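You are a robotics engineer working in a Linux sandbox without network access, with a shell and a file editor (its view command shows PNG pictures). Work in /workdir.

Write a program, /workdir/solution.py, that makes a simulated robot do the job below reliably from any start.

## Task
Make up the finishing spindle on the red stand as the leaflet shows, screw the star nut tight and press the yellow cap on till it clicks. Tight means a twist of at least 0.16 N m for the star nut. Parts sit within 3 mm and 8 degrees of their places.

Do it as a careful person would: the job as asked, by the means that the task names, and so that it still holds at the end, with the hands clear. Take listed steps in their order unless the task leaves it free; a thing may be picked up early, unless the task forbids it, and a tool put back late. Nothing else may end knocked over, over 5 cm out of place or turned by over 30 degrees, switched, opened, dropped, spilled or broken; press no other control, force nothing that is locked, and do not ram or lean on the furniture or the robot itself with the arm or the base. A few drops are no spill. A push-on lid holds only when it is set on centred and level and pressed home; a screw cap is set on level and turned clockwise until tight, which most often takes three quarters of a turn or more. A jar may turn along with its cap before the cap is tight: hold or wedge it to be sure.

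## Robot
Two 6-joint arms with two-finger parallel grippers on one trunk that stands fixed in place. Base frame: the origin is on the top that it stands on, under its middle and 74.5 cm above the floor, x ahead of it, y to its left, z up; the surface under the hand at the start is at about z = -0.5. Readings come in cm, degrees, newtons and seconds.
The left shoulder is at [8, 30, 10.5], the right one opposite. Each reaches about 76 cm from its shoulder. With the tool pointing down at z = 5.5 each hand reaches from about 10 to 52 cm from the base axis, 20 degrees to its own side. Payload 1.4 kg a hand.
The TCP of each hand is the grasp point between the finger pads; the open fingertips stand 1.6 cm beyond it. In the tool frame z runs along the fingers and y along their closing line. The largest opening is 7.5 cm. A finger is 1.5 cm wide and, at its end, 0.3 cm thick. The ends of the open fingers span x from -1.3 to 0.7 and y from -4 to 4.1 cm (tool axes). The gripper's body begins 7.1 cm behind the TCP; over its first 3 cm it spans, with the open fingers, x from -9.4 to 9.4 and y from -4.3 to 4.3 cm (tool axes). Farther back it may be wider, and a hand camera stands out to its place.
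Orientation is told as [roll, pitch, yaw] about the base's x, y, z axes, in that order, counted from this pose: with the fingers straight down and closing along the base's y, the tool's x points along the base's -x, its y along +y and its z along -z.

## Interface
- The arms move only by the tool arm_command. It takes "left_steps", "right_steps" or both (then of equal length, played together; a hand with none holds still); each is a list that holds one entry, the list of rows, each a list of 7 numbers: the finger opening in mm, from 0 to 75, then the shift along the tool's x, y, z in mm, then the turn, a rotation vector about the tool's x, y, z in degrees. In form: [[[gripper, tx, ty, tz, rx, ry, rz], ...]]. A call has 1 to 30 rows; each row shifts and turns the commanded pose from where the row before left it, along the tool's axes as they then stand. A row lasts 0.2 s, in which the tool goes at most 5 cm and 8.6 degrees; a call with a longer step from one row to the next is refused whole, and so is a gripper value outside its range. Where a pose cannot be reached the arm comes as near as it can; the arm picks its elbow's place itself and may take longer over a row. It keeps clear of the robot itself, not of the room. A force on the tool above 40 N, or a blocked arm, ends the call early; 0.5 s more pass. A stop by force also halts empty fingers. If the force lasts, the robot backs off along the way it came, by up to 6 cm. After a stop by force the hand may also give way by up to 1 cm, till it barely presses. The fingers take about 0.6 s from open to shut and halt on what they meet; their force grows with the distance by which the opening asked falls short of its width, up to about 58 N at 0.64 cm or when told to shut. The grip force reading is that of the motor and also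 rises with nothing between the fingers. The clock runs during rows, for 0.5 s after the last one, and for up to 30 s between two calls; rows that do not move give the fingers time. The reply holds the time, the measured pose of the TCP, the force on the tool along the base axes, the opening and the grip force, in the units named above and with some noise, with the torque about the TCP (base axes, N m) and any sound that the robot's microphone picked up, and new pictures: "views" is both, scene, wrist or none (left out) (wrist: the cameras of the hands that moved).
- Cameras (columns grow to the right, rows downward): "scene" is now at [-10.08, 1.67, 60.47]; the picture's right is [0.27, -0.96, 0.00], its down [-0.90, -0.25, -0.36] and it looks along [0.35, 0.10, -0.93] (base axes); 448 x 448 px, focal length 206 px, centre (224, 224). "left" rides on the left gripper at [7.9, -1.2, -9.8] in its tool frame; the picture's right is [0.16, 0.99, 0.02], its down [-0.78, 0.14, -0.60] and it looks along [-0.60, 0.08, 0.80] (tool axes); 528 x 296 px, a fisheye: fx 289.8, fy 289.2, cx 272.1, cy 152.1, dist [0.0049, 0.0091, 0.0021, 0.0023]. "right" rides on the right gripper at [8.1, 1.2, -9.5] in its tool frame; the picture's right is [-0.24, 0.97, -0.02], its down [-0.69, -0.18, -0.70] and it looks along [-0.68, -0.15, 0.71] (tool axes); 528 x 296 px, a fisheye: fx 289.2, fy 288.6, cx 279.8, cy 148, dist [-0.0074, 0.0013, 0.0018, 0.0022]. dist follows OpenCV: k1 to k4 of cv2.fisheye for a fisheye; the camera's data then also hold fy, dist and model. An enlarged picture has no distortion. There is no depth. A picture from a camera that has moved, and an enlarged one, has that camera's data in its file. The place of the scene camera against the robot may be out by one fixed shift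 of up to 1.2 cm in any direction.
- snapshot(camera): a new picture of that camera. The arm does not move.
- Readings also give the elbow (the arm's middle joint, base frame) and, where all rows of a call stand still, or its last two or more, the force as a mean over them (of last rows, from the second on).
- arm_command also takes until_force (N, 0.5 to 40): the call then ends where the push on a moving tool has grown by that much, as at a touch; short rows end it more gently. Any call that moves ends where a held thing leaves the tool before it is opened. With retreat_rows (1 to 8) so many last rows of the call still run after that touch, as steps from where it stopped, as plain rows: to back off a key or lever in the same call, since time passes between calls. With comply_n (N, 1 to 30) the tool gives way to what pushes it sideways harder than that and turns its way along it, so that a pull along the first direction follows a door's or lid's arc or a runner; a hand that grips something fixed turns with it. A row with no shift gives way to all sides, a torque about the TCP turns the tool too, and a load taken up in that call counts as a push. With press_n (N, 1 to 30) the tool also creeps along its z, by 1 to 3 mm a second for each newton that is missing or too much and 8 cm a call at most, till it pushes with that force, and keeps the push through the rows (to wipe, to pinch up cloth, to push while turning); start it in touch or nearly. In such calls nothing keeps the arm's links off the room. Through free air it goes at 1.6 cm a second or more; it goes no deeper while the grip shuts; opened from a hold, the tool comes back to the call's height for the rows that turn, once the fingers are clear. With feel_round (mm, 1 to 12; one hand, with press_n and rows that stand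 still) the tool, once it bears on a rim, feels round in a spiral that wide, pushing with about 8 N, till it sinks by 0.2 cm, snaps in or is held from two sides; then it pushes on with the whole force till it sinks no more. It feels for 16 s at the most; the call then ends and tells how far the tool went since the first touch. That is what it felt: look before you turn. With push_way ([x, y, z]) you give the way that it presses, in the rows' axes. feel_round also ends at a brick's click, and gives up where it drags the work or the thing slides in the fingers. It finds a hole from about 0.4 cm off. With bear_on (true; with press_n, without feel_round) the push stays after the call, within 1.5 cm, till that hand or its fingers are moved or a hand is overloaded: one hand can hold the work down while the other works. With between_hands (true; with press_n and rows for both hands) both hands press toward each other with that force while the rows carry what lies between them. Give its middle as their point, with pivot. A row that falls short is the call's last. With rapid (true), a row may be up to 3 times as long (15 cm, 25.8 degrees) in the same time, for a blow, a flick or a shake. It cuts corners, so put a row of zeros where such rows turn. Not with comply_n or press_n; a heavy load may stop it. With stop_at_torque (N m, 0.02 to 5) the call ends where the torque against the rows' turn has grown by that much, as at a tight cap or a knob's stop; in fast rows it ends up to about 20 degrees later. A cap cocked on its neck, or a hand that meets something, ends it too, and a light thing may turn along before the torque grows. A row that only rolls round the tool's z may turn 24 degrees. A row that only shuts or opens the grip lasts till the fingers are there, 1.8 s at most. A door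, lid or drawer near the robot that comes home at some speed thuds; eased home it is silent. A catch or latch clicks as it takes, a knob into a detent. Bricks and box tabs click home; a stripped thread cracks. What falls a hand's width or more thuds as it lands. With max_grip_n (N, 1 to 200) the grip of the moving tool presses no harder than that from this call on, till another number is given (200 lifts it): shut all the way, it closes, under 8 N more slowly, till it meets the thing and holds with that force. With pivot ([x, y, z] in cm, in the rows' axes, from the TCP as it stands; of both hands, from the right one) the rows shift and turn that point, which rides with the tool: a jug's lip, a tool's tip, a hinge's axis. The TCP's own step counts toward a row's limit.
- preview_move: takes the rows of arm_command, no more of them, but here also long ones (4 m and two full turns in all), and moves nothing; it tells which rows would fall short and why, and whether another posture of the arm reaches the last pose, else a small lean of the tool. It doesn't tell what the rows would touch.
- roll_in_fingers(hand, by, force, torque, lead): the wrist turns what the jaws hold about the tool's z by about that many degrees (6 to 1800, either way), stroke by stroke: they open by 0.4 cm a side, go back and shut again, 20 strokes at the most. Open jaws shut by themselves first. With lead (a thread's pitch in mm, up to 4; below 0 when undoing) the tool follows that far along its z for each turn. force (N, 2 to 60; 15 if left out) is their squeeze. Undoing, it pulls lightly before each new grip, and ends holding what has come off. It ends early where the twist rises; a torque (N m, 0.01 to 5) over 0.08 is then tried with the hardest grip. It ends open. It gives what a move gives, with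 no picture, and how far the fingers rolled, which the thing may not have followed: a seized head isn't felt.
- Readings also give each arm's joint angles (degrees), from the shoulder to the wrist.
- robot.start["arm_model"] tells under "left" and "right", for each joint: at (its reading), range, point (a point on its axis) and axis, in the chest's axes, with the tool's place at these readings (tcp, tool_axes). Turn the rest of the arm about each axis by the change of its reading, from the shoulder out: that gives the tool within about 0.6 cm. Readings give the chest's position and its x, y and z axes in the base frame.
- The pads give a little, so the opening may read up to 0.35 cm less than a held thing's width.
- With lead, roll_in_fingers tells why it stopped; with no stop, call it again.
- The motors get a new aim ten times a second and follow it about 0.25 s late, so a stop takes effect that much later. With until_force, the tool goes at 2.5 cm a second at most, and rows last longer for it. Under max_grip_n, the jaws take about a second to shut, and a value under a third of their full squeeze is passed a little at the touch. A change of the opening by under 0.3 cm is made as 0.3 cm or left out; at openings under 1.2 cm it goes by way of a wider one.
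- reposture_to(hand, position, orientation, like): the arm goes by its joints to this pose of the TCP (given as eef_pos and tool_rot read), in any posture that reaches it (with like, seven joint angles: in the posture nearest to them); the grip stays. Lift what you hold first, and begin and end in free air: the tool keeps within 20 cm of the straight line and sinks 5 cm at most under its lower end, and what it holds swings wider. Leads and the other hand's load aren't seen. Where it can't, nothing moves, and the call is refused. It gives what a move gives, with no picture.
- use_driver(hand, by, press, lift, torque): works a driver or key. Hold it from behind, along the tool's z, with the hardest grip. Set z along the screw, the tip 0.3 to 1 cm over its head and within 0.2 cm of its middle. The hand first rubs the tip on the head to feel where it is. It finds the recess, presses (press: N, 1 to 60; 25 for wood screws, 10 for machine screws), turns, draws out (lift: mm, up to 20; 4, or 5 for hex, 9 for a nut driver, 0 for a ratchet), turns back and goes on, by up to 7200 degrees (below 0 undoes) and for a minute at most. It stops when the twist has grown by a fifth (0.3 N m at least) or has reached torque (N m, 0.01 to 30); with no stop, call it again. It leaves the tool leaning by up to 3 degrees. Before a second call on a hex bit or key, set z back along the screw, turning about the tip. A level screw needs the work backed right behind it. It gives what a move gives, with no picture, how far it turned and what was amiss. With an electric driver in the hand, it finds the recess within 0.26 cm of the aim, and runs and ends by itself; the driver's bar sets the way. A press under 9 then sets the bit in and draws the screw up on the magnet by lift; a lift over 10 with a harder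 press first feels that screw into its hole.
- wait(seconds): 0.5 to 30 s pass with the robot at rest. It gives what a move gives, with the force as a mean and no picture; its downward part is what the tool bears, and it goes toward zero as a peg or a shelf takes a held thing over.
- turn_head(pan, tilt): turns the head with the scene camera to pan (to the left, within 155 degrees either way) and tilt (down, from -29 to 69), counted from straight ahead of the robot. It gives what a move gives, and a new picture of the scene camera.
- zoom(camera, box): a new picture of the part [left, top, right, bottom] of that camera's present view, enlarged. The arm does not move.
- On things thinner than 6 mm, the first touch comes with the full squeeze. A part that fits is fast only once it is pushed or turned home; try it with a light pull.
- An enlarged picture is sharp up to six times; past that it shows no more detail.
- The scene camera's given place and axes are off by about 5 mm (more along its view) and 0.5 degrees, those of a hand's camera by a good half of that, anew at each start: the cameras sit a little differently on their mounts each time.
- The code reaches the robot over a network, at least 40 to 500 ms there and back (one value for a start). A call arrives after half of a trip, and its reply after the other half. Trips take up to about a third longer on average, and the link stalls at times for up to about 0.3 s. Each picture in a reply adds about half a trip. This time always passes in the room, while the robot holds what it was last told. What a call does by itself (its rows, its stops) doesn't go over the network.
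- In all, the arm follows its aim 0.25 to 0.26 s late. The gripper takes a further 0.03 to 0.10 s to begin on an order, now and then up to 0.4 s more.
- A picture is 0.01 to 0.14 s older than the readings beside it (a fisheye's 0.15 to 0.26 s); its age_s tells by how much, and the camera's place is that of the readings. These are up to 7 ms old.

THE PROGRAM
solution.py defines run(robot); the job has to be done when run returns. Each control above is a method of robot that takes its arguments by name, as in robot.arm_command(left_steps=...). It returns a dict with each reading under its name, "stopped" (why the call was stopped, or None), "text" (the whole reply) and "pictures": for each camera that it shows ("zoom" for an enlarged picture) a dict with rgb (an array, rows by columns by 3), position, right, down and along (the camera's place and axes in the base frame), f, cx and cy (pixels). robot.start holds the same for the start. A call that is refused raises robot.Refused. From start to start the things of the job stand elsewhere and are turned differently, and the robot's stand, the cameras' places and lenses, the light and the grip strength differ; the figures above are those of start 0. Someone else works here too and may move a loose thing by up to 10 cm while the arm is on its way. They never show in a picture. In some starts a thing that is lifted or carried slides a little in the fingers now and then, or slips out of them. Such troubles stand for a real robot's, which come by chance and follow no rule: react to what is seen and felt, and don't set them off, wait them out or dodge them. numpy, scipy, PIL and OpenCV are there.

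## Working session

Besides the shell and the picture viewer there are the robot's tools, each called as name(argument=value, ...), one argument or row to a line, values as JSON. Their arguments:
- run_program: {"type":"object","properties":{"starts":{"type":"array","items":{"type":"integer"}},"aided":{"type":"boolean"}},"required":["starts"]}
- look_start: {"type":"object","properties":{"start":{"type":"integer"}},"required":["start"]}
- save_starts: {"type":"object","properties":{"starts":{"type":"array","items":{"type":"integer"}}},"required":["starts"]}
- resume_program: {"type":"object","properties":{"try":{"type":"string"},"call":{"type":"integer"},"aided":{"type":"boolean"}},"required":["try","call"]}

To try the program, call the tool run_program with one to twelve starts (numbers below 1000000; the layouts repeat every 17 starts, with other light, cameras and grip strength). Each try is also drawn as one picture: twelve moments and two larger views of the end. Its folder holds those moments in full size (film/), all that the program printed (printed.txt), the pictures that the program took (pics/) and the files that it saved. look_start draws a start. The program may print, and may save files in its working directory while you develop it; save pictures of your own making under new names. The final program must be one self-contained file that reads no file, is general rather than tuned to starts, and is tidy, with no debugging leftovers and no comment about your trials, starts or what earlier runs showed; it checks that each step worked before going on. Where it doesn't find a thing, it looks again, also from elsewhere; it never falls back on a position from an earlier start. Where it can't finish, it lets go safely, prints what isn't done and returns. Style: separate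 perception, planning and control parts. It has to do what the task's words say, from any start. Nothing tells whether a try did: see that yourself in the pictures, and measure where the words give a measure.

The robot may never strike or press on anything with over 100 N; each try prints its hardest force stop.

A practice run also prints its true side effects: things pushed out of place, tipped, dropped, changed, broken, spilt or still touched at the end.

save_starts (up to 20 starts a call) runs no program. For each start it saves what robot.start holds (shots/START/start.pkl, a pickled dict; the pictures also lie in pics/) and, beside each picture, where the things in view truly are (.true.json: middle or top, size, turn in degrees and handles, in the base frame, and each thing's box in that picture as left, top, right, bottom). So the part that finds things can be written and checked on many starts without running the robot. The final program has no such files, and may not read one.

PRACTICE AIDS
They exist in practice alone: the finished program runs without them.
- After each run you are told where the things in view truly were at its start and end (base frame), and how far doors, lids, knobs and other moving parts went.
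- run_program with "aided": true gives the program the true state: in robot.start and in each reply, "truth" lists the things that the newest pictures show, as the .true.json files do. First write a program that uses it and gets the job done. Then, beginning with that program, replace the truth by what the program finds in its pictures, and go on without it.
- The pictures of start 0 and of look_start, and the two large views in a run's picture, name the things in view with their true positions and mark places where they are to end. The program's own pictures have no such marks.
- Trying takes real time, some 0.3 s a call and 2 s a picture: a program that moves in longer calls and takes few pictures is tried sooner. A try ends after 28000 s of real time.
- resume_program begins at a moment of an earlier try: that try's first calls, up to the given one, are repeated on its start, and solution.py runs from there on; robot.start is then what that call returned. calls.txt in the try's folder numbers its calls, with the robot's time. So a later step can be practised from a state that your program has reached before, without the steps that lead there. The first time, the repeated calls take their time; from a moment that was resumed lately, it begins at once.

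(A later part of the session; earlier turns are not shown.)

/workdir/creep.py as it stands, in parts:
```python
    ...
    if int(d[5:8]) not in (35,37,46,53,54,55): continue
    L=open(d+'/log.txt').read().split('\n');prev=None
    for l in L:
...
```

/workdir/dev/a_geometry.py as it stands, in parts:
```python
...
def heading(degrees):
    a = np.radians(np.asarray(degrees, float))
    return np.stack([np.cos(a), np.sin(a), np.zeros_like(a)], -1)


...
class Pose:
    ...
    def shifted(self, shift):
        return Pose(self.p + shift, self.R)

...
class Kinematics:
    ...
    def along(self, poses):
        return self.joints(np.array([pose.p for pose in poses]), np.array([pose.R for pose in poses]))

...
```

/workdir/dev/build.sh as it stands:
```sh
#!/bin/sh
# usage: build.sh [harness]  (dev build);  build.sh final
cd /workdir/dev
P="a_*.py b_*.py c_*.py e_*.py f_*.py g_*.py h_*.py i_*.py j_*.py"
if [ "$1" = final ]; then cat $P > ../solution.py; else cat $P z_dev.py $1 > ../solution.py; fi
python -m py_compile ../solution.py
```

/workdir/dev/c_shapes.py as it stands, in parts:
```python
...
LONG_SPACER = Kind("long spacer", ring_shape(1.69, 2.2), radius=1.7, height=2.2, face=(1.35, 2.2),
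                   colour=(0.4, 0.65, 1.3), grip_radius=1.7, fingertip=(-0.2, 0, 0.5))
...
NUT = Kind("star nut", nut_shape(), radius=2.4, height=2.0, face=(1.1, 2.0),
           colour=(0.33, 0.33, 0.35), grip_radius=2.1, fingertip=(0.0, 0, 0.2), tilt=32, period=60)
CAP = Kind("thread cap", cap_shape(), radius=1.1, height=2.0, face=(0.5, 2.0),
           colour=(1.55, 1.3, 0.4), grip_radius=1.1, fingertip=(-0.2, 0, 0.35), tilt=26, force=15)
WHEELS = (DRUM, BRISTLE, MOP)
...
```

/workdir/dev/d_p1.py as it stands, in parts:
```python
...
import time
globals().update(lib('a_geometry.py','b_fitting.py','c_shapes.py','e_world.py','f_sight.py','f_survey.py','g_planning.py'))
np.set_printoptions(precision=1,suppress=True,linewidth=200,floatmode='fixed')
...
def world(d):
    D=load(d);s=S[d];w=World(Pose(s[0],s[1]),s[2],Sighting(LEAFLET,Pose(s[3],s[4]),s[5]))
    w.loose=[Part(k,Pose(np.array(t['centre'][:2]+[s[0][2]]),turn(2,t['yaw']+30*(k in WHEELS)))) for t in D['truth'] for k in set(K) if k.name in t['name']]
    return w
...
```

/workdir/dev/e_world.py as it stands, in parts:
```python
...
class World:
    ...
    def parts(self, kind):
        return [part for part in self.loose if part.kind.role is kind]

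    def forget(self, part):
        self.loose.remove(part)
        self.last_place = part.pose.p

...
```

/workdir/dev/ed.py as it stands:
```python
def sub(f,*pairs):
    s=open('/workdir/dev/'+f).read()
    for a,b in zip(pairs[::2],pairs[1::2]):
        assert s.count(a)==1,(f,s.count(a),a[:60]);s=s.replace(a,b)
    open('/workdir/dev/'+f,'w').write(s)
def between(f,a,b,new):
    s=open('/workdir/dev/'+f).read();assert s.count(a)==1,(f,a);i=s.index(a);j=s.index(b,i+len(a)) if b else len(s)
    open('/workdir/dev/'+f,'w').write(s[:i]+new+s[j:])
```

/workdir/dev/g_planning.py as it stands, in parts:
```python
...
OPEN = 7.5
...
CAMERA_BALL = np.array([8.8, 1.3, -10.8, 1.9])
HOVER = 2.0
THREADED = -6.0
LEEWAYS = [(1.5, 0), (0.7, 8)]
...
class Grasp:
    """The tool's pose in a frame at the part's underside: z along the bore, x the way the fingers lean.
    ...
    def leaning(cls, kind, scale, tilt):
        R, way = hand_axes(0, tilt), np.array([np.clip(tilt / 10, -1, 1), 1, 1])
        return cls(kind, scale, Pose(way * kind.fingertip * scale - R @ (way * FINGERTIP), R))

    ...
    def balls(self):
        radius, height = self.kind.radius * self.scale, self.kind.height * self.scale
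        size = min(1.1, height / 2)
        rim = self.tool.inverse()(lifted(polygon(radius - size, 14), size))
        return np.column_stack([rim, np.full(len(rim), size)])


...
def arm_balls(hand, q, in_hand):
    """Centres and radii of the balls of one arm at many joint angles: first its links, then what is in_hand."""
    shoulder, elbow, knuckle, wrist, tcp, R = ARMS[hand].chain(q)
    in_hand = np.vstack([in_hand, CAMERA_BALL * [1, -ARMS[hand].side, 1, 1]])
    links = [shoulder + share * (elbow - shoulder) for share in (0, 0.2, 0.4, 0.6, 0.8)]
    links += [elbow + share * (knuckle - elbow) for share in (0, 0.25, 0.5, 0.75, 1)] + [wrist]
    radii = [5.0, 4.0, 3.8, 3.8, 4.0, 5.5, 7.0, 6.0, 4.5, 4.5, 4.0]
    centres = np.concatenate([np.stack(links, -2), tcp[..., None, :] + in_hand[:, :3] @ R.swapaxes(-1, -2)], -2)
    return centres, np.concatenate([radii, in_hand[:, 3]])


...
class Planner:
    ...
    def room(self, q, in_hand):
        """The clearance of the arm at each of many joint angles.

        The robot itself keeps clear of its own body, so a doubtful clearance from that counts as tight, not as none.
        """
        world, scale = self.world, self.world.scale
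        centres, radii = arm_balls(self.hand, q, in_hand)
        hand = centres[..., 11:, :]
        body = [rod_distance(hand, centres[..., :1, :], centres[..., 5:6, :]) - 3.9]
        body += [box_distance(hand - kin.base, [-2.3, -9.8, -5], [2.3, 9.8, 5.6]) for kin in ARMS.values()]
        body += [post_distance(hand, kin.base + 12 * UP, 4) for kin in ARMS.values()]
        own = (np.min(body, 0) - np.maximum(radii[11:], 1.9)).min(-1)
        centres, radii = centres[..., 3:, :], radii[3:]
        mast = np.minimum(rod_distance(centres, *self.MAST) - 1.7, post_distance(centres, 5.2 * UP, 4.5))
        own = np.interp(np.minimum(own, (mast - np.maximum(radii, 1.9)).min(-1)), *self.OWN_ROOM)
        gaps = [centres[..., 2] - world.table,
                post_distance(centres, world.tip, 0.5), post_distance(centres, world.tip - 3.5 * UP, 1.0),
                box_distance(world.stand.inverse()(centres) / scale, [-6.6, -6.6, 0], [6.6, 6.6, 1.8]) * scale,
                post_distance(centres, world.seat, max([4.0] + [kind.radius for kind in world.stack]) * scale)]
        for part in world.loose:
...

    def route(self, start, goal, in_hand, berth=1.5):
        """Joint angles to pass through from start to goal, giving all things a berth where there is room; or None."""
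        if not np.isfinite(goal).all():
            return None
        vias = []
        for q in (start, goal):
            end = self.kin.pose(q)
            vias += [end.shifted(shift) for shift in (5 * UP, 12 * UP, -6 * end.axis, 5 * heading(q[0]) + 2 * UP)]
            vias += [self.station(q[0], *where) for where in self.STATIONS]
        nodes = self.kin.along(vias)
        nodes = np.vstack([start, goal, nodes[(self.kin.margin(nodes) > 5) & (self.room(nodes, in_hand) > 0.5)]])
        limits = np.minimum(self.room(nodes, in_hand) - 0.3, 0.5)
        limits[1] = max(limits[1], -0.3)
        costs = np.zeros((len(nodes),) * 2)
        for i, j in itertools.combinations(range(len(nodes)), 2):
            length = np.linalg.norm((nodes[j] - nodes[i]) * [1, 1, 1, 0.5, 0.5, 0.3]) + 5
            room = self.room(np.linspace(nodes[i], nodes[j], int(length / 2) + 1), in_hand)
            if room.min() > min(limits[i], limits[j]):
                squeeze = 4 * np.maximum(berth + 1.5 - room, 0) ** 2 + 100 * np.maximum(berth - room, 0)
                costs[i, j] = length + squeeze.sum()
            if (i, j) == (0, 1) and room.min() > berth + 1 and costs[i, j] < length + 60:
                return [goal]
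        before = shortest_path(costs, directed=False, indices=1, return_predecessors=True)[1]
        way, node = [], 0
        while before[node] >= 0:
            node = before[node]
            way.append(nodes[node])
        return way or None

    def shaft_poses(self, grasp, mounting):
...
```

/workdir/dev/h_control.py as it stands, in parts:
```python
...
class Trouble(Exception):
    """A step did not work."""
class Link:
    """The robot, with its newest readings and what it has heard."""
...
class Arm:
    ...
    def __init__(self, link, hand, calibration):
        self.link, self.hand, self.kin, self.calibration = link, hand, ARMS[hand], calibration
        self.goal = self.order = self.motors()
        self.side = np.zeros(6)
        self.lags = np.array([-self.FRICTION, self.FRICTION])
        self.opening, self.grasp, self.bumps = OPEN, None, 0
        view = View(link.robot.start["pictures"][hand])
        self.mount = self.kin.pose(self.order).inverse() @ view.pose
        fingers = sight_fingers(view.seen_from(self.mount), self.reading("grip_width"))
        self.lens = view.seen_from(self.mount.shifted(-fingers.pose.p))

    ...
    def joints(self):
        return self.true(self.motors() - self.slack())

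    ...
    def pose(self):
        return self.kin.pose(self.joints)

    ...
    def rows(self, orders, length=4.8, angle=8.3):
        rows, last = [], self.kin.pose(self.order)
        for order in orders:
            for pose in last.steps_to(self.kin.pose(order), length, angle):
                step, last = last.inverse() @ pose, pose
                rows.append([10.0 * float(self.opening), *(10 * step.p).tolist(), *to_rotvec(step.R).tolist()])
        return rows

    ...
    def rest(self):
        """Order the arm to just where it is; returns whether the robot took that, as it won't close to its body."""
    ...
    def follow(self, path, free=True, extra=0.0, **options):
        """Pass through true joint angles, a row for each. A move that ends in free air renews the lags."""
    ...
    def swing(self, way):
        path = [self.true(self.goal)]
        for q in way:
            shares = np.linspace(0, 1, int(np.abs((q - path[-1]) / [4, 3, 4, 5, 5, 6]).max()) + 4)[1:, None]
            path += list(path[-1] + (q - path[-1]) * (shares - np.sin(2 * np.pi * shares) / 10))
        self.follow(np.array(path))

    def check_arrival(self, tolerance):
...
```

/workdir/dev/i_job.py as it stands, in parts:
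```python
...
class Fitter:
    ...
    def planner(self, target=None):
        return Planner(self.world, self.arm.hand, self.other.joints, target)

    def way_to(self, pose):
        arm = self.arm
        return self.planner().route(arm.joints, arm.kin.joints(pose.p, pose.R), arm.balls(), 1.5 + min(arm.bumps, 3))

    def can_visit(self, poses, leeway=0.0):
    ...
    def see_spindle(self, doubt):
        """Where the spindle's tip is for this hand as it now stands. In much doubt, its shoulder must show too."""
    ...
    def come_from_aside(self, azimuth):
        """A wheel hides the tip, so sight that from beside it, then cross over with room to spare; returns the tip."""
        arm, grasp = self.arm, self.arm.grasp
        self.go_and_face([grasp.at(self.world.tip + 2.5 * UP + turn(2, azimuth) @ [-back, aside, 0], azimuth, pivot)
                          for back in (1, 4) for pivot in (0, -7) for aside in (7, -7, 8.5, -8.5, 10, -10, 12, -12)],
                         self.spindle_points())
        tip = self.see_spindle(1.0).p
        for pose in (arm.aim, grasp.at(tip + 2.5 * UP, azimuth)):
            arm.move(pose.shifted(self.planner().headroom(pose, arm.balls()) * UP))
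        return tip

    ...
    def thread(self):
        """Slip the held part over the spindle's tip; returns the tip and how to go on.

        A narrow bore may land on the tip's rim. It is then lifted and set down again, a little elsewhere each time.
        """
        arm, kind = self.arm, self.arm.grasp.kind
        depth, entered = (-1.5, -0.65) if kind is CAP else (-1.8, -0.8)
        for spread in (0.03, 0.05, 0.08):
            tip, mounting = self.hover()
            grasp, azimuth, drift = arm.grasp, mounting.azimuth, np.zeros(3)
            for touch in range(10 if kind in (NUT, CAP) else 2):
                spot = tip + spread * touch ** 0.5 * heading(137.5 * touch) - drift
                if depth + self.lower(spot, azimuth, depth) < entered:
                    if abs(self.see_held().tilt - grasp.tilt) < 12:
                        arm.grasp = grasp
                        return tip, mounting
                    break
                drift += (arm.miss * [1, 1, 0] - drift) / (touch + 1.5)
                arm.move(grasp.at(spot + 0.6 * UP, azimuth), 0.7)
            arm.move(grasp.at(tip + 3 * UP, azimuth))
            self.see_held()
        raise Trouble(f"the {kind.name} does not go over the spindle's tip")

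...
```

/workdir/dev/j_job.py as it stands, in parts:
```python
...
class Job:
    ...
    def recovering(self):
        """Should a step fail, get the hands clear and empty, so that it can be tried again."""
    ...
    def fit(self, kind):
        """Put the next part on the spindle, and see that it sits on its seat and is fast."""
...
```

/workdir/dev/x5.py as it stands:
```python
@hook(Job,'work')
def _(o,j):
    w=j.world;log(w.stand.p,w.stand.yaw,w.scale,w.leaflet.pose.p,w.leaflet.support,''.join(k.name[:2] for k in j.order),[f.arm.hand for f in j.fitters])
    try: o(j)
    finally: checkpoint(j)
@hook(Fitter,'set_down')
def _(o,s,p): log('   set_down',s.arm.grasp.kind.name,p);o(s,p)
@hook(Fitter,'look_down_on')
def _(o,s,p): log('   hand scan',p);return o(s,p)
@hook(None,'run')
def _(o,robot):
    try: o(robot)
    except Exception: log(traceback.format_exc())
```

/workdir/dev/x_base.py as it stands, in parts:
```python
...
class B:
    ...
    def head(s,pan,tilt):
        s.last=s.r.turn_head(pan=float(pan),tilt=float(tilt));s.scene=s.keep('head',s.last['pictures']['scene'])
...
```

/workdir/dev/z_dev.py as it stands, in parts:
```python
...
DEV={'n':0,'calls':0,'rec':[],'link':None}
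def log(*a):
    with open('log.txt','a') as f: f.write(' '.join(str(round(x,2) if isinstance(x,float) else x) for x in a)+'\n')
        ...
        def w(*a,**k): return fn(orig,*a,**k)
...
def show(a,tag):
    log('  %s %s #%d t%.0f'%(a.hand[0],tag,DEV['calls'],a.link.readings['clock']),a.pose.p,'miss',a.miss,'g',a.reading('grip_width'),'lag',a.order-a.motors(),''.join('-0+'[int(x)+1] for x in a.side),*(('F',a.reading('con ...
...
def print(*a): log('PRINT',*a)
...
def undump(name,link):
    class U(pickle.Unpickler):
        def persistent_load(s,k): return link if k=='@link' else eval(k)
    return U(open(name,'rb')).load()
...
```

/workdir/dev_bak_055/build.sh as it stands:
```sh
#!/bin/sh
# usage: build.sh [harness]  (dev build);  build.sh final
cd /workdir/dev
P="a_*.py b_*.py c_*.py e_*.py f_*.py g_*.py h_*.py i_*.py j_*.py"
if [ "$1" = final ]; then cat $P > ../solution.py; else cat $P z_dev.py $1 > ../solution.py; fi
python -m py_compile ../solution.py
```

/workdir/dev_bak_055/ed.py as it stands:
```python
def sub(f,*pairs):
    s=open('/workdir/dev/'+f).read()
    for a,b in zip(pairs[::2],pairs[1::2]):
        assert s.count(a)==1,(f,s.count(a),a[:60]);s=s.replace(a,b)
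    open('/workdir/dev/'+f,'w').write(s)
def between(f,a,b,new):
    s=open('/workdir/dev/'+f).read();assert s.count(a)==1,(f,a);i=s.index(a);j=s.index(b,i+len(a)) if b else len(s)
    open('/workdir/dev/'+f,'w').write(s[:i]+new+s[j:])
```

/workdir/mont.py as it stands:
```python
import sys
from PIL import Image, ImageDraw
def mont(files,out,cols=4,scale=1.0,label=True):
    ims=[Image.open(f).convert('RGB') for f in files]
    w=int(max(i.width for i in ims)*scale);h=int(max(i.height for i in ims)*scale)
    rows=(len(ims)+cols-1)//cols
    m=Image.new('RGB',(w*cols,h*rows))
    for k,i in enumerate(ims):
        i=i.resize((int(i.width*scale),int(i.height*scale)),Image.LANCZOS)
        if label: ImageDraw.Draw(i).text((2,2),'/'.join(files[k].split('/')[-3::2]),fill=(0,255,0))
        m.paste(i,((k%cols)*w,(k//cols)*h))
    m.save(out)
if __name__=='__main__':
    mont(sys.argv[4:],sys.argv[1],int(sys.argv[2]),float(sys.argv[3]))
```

View /workdir/pics/a.png

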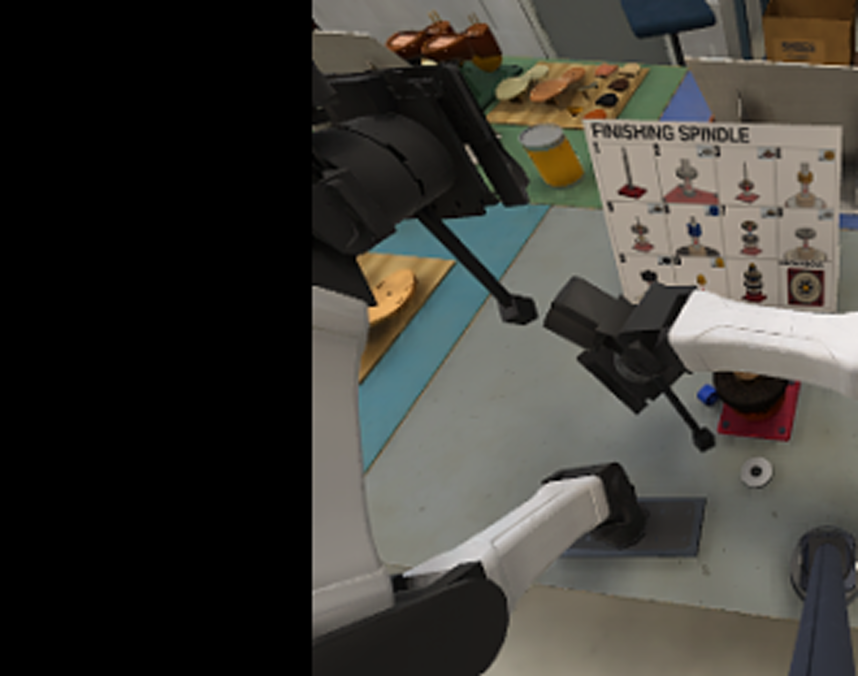

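```bash
cd /workdir && grep -B1 "arm_command.*out of reach" runs/05[3459]_*/log.txt | grep -v "^--" | sed 's/runs\///; s/\/log.txt//; s/hand out of reach, approached as far as the arm can//; s/lag.*//' | cut -c1-200 | grep -v start581 | head -30
```

```text
053_start524-   best_pick False
053_start524:    < 105 arm_command left : row 1 (row 1: the arm can't take that pose from this posture; short by 0.0 cm and 3.0 degrees)
053_start528-  r move #349 t614 [25.4  -4.85 19.44] miss [-0.1   0.05  0.01] g 4.11 
053_start528:    < 350 arm_command right : row 1 (row 1: the arm can't take that pose from this posture; short by 0.0 cm and 3.0 degrees)
054_start538-  l move #369 t578 [25.53 -5.54 20.15] miss [ 0.03 -0.03 -0.07] g 5.08 
054_start538:    < 370 arm_command left : row 1 (row 1: the arm can't take that pose from this posture; short by 0.0 cm and 3.0 degrees)
054_start545-  r move #342 t516 [25.74 -4.65 20.28] miss [-0.03  0.05  0.01] g 4.9 
054_start545:    < 343 arm_command right : row 1 (row 1: the arm can't take that pose from this posture; short by 0.0 cm and 3.0 degrees)
055_start553-  r move #300 t460 [27.25 -3.95 18.82] miss [-0.16  0.26  0.21] g 4.13 
055_start553:    < 301 arm_command right : row 1 (row 1: the arm can't take that pose from this posture; short by 0.0 cm and 3.0 degrees)
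055_start553-  l move #320 t492 [ 17.57 -25.57   2.2 ] miss [0.21 0.01 0.19] g 6.88 
055_start553:    < 328 arm_command left : row 1 (row 1: the arm would meet the other arm; short by 0.5 cm and 0.0 degrees)
055_start557-  r move #138 t202 [ 20.11 -16.13  11.7 ] miss [-0.51  0.18 -0.22] g 4.75 
055_start557:    < 139 arm_command right : row 5 (row 5: the arm would meet the robot's body; short by 0.5 cm and 0.0 degrees)
059_start570-  l settle #340 t596 [ 17.43 -25.48   1.76] miss [ 0.02  0.08 -0.15] g 6.86 
059_start570:    < 341 arm_command left : row 2 (row 2: the arm would meet the other arm; short by 0.5 cm and 0.0 degrees)
```

```bash
cd /workdir && python - <<'EOF'
import sys;sys.path.insert(0,'/workdir/dev')
from ed import *
sub('g_planning.py','''    links += [elbow + share * (knuckle - elbow) for share in (0, 0.25, 0.5, 0.75, 1)] + [wrist]
    radii = [5.0, 4.0, 3.8, 3.8, 4.0, 5.5, 7.0, 6.0, 4.5, 4.5, 4.0]
''','''    wrist_motor = wrist + 0.8 * np.cross(wrist - knuckle, heading(q[..., 0] + 90))
    links += [elbow + share * (knuckle - elbow) for share in (0, 0.25, 0.5, 0.75, 1)] + [wrist, wrist_motor]
''','np.concatenate([radii, in_hand[:, 3]])','np.concatenate([LINK_RADII, in_hand[:, 3]])',
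'HOVER = 2.0\n','LINK_RADII = [5.0, 4.0, 3.8, 3.8, 4.0, 5.5, 7.0, 6.0, 4.5, 4.5, 4.0, 4.2]\nHOVER = 2.0\n',
'        hand = centres[..., 11:, :]\n','        hand, hand_radii = centres[..., len(LINK_RADII):, :], radii[len(LINK_RADII):]\n',
'np.maximum(radii[11:], 1.9)','np.maximum(hand_radii, 1.9)')
EOF
grep -n "wrist_motor" -B3 -A4 dev/g_planning.py | head -14; cd dev; python d_o2.py | sed '/^$/,$d' | cut -c1-330 | grep -v "^[rl].* new -\|new 0" ; cd ..
cat > dev/x13.py <<'EOF'
def run(robot):
    link=Link(robot);DEV['link']=link
    try:
        j=undump('/workdir/runs/059_start581/ck231.pkl',link);w=j.world
        j.surveyor.head.pan=None
        for p in w.parts(LONG_SPACER): w.forget(p)
        for f in j.fitters: log(f.arm.rest())
        f=j.fitters[1];a=f.arm;a.opening=0;a.grasp=Grasp.leaning(LONG_SPACER,w.scale,42);show(a,'now')
        log('room',f.planner().room(a.joints[None],a.balls()))
        for d in [(0,0,0),(0,0,-1),(0,0,-3),(1,0,0),(3,0,0),(-1,0,0),(0,-1,0),(0,-3,0),(0,1,0),(0,0,1)]:
            p=a.kin.pose(a.order).shifted(np.array(d,float))
            log(d,robot.preview_move(right_steps=[a.rows(a.kin.along([p]),1e3,1e3)])['text'][:200])
        o=j.fitters[0].arm
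        for d in (3,10,25):
            log(d,robot.preview_move(left_steps=[o.rows([o.order+[d,0,0,0,0,0]],1e3,1e3)])['text'][:200])
        with j.recovering(): raise Trouble('x')
        j.fit(LONG_SPACER)
    except Exception: log(traceback.format_exc())
EOF
dev/build.sh x13.py
```

```text
112-    shoulder, elbow, knuckle, wrist, tcp, R = ARMS[hand].chain(q)
113-    in_hand = np.vstack([in_hand, CAMERA_BALL * [1, -ARMS[hand].side, 1, 1]])
114-    links = [shoulder + share * (elbow - shoulder) for share in (0, 0.2, 0.4, 0.6, 0.8)]
115:    wrist_motor = wrist + 0.8 * np.cross(wrist - knuckle, heading(q[..., 0] + 90))
116:    links += [elbow + share * (knuckle - elbow) for share in (0, 0.25, 0.5, 0.75, 1)] + [wrist, wrist_motor]
117-    centres = np.concatenate([np.stack(links, -2), tcp[..., None, :] + in_hand[:, :3] @ R.swapaxes(-1, -2)], -2)
118-    return centres, np.concatenate([LINK_RADII, in_hand[:, 3]])
119-
120-
l -11 [  2. -19.  15.] -0.6 0.0 13.6 13.4 new 1.0 11 6 box 8.6 [-100.   23.   77.   40.  -20.  -22.]
r 46 [ 8. 14. 28.] 3.9 0.9 16.0 20.6 new 2.2 15 6 box 22.2 [88.  2. 81. 41.  3.  2.]
r 11 [24. 26.  9.] 4.8 4.4 2.2 0.1 new 1.0 11 52 box 7.1 [76. 49. 49. 42. 16. 18.]
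new at boundary [-3.  -2.9 -2.1 -2.1 -2.1 -1.7 -1.4 -1.4 -1.3 -1.2 -0.9 -0.9 -0.9 -0.8 -0.8 -0.8 -0.8 -0.8 -0.7 -0.7 -0.7 -0.6 -0.6 -0.6 -0.5 -0.5 -0.4 -0.2 -0.2 -0.1 -0.1 -0.1 -0.1 -0.1 -0.   0.  -0.   0.   0.1
  0.1  0.1  0.1  0.1  0.1  0.1  0.3  0.3  0.3  0.3  0.4  0.5  0.5  0.5  0.6  0.6  0.7  0.9  1.   1.   2.2]
new free [-3.  -2.8 -2.7 -2.  -1.8 -1.7 -1.5 -1.4 -1.4 -1.3 -1.1 -1.1 -0.8 -0.6 -0.6 -0.6 -0.6 -0.6 -0.6 -0.5 -0.5 -0.5 -0.4 -0.4 -0.4 -0.3 -0.3 -0.3 -0.3 -0.3 -0.2 -0.2 -0.1  0.   0.   0.  -0.   0.1  0.1
  0.1  0.1  0.2  0.2  0.2  0.2  0.2  0.2  0.2  0.3  0.3  0.3  0.3  0.3  0.4  0.4  0.4  0.4  0.5  0.5  0.6]
```

resume_program(
  try="runs/059_start581",
  call=257,
  aided=true,
)

```text
start 581: the program ran to its end; ended at 523 s after 65 calls; force stops 0; side effects: none; picture: runs/061_start581/film.png
truly, at the start (base frame, cm): spindle flange middle [14.4, 11.5, -0.3], turned -82.0 degrees; scouring drum middle [14.7, -7.6, 1.1], turned -62.0 degrees; short spacer middle [37.2, 21.5, -0.1], turned -72.0 degrees; bristle wheel middle [14.1, 54.7, 1.1], turned -75.0 degrees; long spacer middle [25.3, 27.2, 0.3], turned -38.0 degrees; calico mop middle [29.7, -31.8, 1.1], turned -121.0 degrees; spindle flange middle [31.2, -8.8, -0.3], turned -137.0 degrees; star nut middle [32.8, -0.8, 0.2], turned 54.0 degrees; thread cap middle [31.5, 38.3, 0.2], turned 164.0 degrees; spindle leaflet middle [58.4, 19.2, 12.5], turned -93.0 degrees; burnishing wax tin middle [55.2, -39.5, 2.2], turned -132.0 degrees; oddments tray middle [13.5, -62.0, 0.4], turned -129.0 degrees
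truly, at the end (base frame, cm): spindle flange middle [14.4, 11.5, -0.3], turned -82.0 degrees; scouring drum middle [26.6, 11.9, 4.7], turned -37.0 degrees; short spacer middle [26.6, 11.9, 7.1], turned -101.0 degrees; bristle wheel middle [26.6, 11.9, 9.6], turned -157.0 degrees; long spacer middle [26.6, 11.9, 12.4], turned 19.0 degrees; calico mop middle [29.7, -31.8, 1.1], turned -121.0 degrees; star nut middle [32.8, -0.8, 0.2], turned 54.0 degrees; thread cap middle [31.5, 38.3, 0.2], turned 164.0 degrees; burnishing wax tin middle [55.2, -39.5, 2.2], turned -132.0 degrees; spindle leaflet middle [58.4, 19.2, 12.5], turned -93.0 degrees
```

```bash
cd /workdir && grep -v "sight\|cal \[" runs/061_start581/log.txt | sed 's/lag.*//' | cut -c1-170 | grep -v "^    < .*preview" | head -30
```

```text
False
False
  r now #0 t431 [23.68 26.72  8.85] miss [0. 0. 0.] g 3.12 
room [-0.75]
(0, 0, 0) every row is in reach
(0, 0, -1) every row is in reach
(0, 0, -3) every row is in reach
(1, 0, 0) right hand would fall short: row 1 (row 1: the arm would meet the other arm; short by 1.0 cm and 0.0 degrees; no clear posture reaches the last pose from here; 
(3, 0, 0) right hand would fall short: row 1 (row 1: the arm would meet the other arm; short by 3.0 cm and 0.0 degrees; another posture of the arm reaches the last pose)
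(-1, 0, 0) every row is in reach
(0, -1, 0) every row is in reach
(0, -3, 0) every row is in reach
(0, 1, 0) right hand would fall short: row 1 (row 1: the arm would meet the other arm; short by 1.0 cm and 0.0 degrees; no clear posture reaches the last pose from here; 
(0, 0, 1) right hand would fall short: row 1 (row 1: the arm would meet the other arm; short by 1.0 cm and 0.0 degrees; no clear posture reaches the last pose from here; 
3 every row is in reach
10 every row is in reach
25 every row is in reach
PRINT Setback: x.
  r swing #4 t448 [13.69 -2.02  6.42] miss [-0.09 -0.22 -0.5 ] g 3.12 
  r swing #6 t450 [13.87 -1.82  6.56] miss [ 0.09 -0.02 -0.35] g 3.12 
  r move #7 t453 [13.79 -1.64  2.34] miss [0.01 0.16 0.43] g 3.12 
  r grip #8 t454 [13.79 -1.64  2.34] miss [0.01 0.16 0.43] g 5.02 
  r move #9 t456 [13.83 -1.82  6.92] miss [ 0.05 -0.02  0.01] g 5.02 
===== long spacer t456
CHECKPOINT 9
  r swing #11 t463 [ 31.84 -34.48  35.41] miss [-0.15  0.11  0.12] g 5.02 
   close_up long spacer [14.52 -1.2  -0.1 ] yaw 0 like 0.90
   best_pick True 2.4 left [14.52 -1.2  -0.1 ] tilt 38.0 az -74.73
   best_pick False
  l grip #14 t466 [31.7  34.58 36.24] miss [-0.02  0.11 -0.  ] g 5.02 
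```

```bash
cd /workdir && python - <<'EOF'
import sys;sys.path.insert(0,'/workdir/dev')
from ed import *
sub('g_planning.py','''    def route(self, start, goal, in_hand, berth=1.5):
        """Joint angles to pass through from start to goal, giving all things a berth where there is room; or None."""
''','''    def route(self, start, goal, in_hand, berth, rejects):
        """Joint angles to pass through from start to goal, giving all things a berth where there is room; or None.

        As far as there is a choice, so many of the best ways to set out are rejected.
        """
''','''if (i, j) == (0, 1) and room.min()''','''if (i, j) == (0, 1) and not rejects and room.min()''',
'''        before = shortest_path(costs, directed=False, indices=1, return_predecessors=True)[1]
        way, node = [], 0
        while before[node] >= 0:
            node = before[node]
            way.append(nodes[node])
        return way or None
''','''        way = None
        for _ in range(rejects + 1):
            onward, steps = shortest_path(costs, directed=False, indices=1, return_predecessors=True)[1], [0]
            while onward[steps[-1]] >= 0:
                steps.append(onward[steps[-1]])
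            way = list(nodes[steps[1:]]) or way
            costs[0, steps[1:2]] = 0
        return way
''')
sub('h_control.py','self.opening, self.grasp, self.bumps = OPEN, None, 0','self.opening, self.grasp, self.bumps, self.failed_swings = OPEN, None, 0, 0',
'''        self.follow(np.array(path))
''','''        self.failed_swings += 1
        self.follow(np.array(path))
        self.failed_swings = 0
''')
sub('i_job.py','''        arm = self.arm
        return self.planner().route(arm.joints, arm.kin.joints(pose.p, pose.R), arm.balls(), 1.5 + min(arm.bumps, 3))
''','''        arm, berth = self.arm, 1.5 + min(self.arm.bumps, 3)
        return self.planner().route(arm.joints, arm.kin.joints(pose.p, pose.R), arm.balls(), berth, arm.failed_swings)
''')
EOF
dev/build.sh x5.py; python - <<'EOF'
import numpy as np
n=np.zeros((3,6));c=np.ones((3,3));s=[0];print(list(n[s[1:]]));c[0,s[1:2]]=0;print(c[0])
EOF
sed -n '/===== cal/,/set_down/p' runs/059_start574/log.txt | grep -v "cal \[" | sed 's/lag.*//' | cut -c1-150 | sed -n '14,60p'
```

```text
[]
[1. 1. 1.]
  r move #319 t476 [  6.67 -49.32   4.68] miss [ 0.09  0.06 -0.13] g 5.92 
  r settle #319 t476 [  6.67 -49.32   4.68] miss [ 0.09  0.06 -0.13] g 5.92 
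  r move #320 t477 [  6.51 -49.48   4.12] miss [-0.07 -0.1   0.11] g 5.92 
  r grip #321 t478 [  6.55 -49.47   3.97] miss [-0.03 -0.09 -0.04] g 4.17 
  r move #322 t480 [  6.66 -49.18   6.73] miss [ 0.09  0.2  -0.28] g 4.17 
    sight 114 #323 off [-0.03 -0.01  0.01] lean [ 0.68 -0.49] yaw -36.7 (-0.1) sup 0.56
    sight 115 #323 off [-0.03 -0.01  0.01] lean [ 0.68 -0.49] yaw -36.7 (-0.1) sup 0.56
    held tilt 42.7 twist 0.0 tip [-0.2  -0.02  2.27] roll 1.1
  r swing #329 t498 [ 12.02 -13.03  28.66] miss [-0.14 -0.17 -0.09] g 4.17 
    sight 116 #330 off [-0.6  -0.18  0.32] lean [-0.14 -1.8 ] yaw 2.1 (1.9) sup 0.57
  r move #331 t500 [ 12.14 -12.67  30.06] miss [-0.04  0.21 -0.15] g 4.17 
  r move #332 t502 [ 20.82 -17.19  30.51] miss [ 0.06 -0.09 -0.04] g 4.17 
    sight 117 #333 off [-0. -0.  0.] lean [-0.35 -0.07] yaw 59.7 (-0.0) sup 0.50
    sight 118 #333 off [-0. -0.  0.] lean [-0.35 -0.07] yaw 59.7 (-0.0) sup 0.50
    held tilt 42.3 twist 0.0 tip [-0.18 -0.02  2.27] roll 1.2
  r move #334 t505 [ 20.52 -17.27  27.4 ] miss [-0.27 -0.19 -0.16] g 4.17 
  r settle #335 t506 [ 20.71 -17.03  27.53] miss [-0.08  0.05 -0.03] g 4.17 
  r move #336 t508 [ 20.9  -16.86  26.06] miss [0.12 0.22 1.3 ] g 4.17 
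  r move #337 t510 [ 20.71 -17.07  27.2 ] miss [-0.08  0.01  0.04] g 4.17 
  r move #338 t511 [ 20.7  -17.01  26.06] miss [0.02 0.2  1.3 ] g 4.17 
  r move #339 t513 [ 20.54 -17.14  27.22] miss [-0.14  0.07  0.06] g 4.17 
  r move #340 t514 [ 20.88 -17.16  29.52] miss [ 0.1  -0.08 -0.05] g 4.17 
    sight 119 #341 off [ 0.01 -0.    0.01] lean [-0.15 -0.19] yaw 59.9 (0.1) sup 0.51
    sight 120 #341 off [ 0.01 -0.    0.01] lean [-0.15 -0.19] yaw 59.9 (0.1) sup 0.51
    held tilt 42.3 twist 0.0 tip [-0.18 -0.02  2.27] roll 1.3
  r swing #345 t520 [ 12.16 -12.9   28.74] miss [-0.03 -0.01 -0.01] g 4.17 
    sight 121 #346 off [-0.69 -0.15  0.16] lean [ 0.26 -1.65] yaw 2.1 (1.8) sup 0.56
  r move #347 t522 [ 12.21 -12.91  30.35] miss [-0.01  0.02  0.14] g 4.17 
  r move #348 t524 [ 21.07 -17.14  30.36] miss [ 0.35 -0.05 -0.05] g 4.17 
    sight 122 #349 off [ 0.01  0.01 -0.01] lean [-0.32  0.16] yaw 59.9 (0.0) sup 0.52
    sight 123 #349 off [ 0.01  0.01 -0.01] lean [-0.32  0.16] yaw 59.9 (0.0) sup 0.52
    held tilt 42.2 twist 0.0 tip [-0.19 -0.02  2.27] roll 1.3
  r move #350 t527 [ 20.84 -17.05  27.42] miss [0.12 0.06 0.  ] g 4.17 
  r settle #350 t527 [ 20.84 -17.05  27.42] miss [0.12 0.06 0.  ] g 4.17 
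  r move #351 t529 [ 20.77 -16.97  26.03] miss [0.06 0.13 1.42] g 4.17 
  r move #352 t530 [ 20.62 -17.06  27.09] miss [-0.09  0.05  0.08] g 4.17 
  r move #353 t532 [ 20.59 -17.02  26.04] miss [-0.05  0.13  1.43] g 4.17 
  r move #354 t534 [ 20.57 -17.07  27.02] miss [-0.07  0.09  0.01] g 4.17 
  r move #355 t535 [ 20.68 -17.02  29.53] miss [-0.03  0.08  0.12] g 4.17 
    sight 124 #356 off [-0.   -0.01  0.  ] lean [ 0.18 -0.28] yaw 60.9 (0.1) sup 0.50
    sight 125 #356 off [-0.   -0.01  0.  ] lean [ 0.18 -0.28] yaw 60.9 (0.1) sup 0.50
    held tilt 42.3 twist 0.0 tip [-0.18 -0.02  2.27] roll 1.3
  r swing #360 t541 [ 12.16 -13.07  28.7 ] miss [-0.03 -0.13 -0.05] g 4.17 
    sight 126 #361 off [-0.67 -0.12  0.17] lean [ 0.13 -1.58] yaw 2.1 (1.7) sup 0.57
  r move #362 t542 [ 12.1  -12.96  30.13] miss [-0.11  0.06 -0.07] g 4.17 
  r move #363 t545 [ 20.89 -16.98  30.45] miss [0.15 0.16 0.04] g 4.17 
    sight 127 #364 off [ 0.01  0.02 -0.01] lean [-0.04  0.  ] yaw 60.5 (-0.0) sup 0.50
```

```bash
cd /workdir && python mont.py pics/a.png 2 0.8 runs/059_start574/s116.jpg runs/059_start574/s117.jpg; grep -A1 "r swing" runs/059_start574/log.txt | grep -B1 sight | grep -v "^--" | sed 's/miss.*//' | paste - - | awk '{$1=$1};1' | cut -c1-150 | head -14
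```

```text
r swing #8 t18 [ 31.55 -35.14 35.32] sight 2 #9 off [ 0.22 -0.09 -0. ] lean [0.44 0.1 ] yaw -0.3 (-42.3) sup 0.75
r swing #51 t77 [ 16.56 -19.68 28.46] sight 32 #52 off [-0.12 -2.01 -2.36] lean [3.29 6.83] yaw 0.1 (-28.5) sup 0.65
r swing #55 t82 [ 20.78 -17.51 26.26] sight 33 #56 off [ 0.4 0.38 -0.01] lean [0.02 0.14] yaw -0.4 (-29.4) sup 0.57
r swing #59 t88 [ 15.78 -12.48 26.02] sight 34 #60 off [ 0.39 -0.29 0.13] lean [ 0.86 -2.3 ] yaw 0.2 (-29.0) sup 0.67
r swing #63 t96 [ 22.66 -23.87 26.02] sight 35 #64 off [-0.07 0.01 -0.13] lean [-0.65 0.79] yaw -0.2 (-30.0) sup 0.55
r swing #67 t103 [ 20.88 -16.66 25.74] sight 36 #68 off [0.12 0.01 0.01] lean [ 0.73 -1.04] yaw 0.1 (-29.7) sup 0.62
r swing #77 t120 [ 25.24 -49.61 8.35] sight 41 #78 off [-0.28 -0.16 0.21] lean [-0.65 1.13] yaw 0.1 (0.1) sup 0.80
r swing #104 t150 [ 20.89 -16.43 26.02] sight 45 #105 off [ 0.1 -0.09 -0.03] lean [ 1.65 -1.05] yaw 0.8 (0.8) sup 0.68
r swing #123 t180 [ 31.93 -34.69 35.6 ] sight 51 on spindle [-0.07 0.06 0.36] lean [-0.15 0.52] sup 0.70 like 0.70
r swing #131 t187 [ 29.3 -28.39 10.47] sight 54 #132 off [-0.05 0.28 -0.12] lean [-0.14 -0.58] yaw -16.7 (0.1) sup 0.86
r swing #150 t224 [ 31.44 -34.55 35.67] sight 58 #151 off [-0.01 -0.9 0. ] lean [0.03 0.3 ] yaw 15.3 (15.3) sup 0.91
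r swing #315 t472 [ 5.07 -48.44 10.62] sight 112 #316 off [-0.08 -0.05 0.26] lean [0.57 1.32] yaw 24.2 (-0.1) sup 0.68
r swing #329 t498 [ 12.02 -13.03 28.66] sight 116 #330 off [-0.6 -0.18 0.32] lean [-0.14 -1.8 ] yaw 2.1 (1.9) sup 0.57
r swing #345 t520 [ 12.16 -12.9 28.74] sight 121 #346 off [-0.69 -0.15 0.16] lean [ 0.26 -1.65] yaw 2.1 (1.8) sup 0.56
```

View /workdir/pics/a.png

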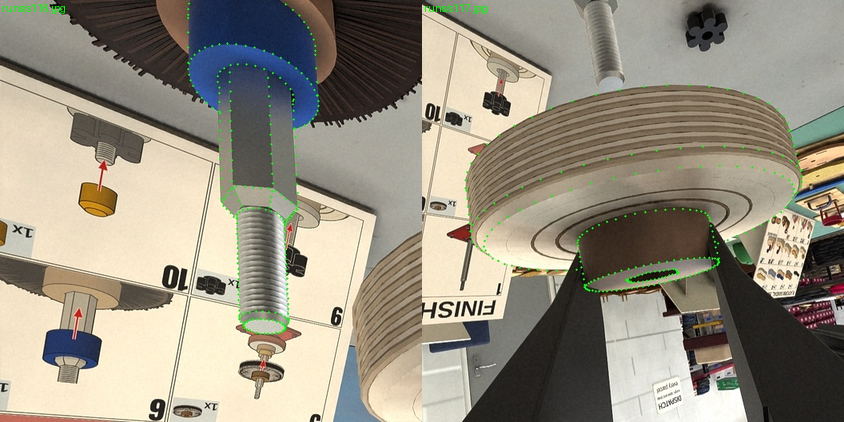

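```bash
cd /workdir && python - <<'EOF'
import sys;sys.path.insert(0,'/workdir/dev')
from ed import *
sub('i_job.py','''        tip = self.see_spindle(1.0).p
        for pose in (arm.aim''','''        tip = (self.see_spindle(1.0).p + self.world.tip) / 2
        for pose in (arm.aim''',
'''        A narrow bore may land on the tip's rim. It is then lifted and set down again, a little elsewhere each time.
''','''        A part that lands on the tip's rim is lifted and set down again, a little elsewhere each time.
''',
'''        for spread in (0.03, 0.05, 0.08):
''','''        touches, spacing = (5, 0.2) if kind in WHEELS else (10 if kind in (NUT, CAP) else 2, 0.03)
        for spread in spacing * np.array([1, 1.7, 2.7]):
''','''range(10 if kind in (NUT, CAP) else 2):
                spot''','''range(touches):
                spot''')
EOF
dev/build.sh x5.py
```

```text
(no output)
```

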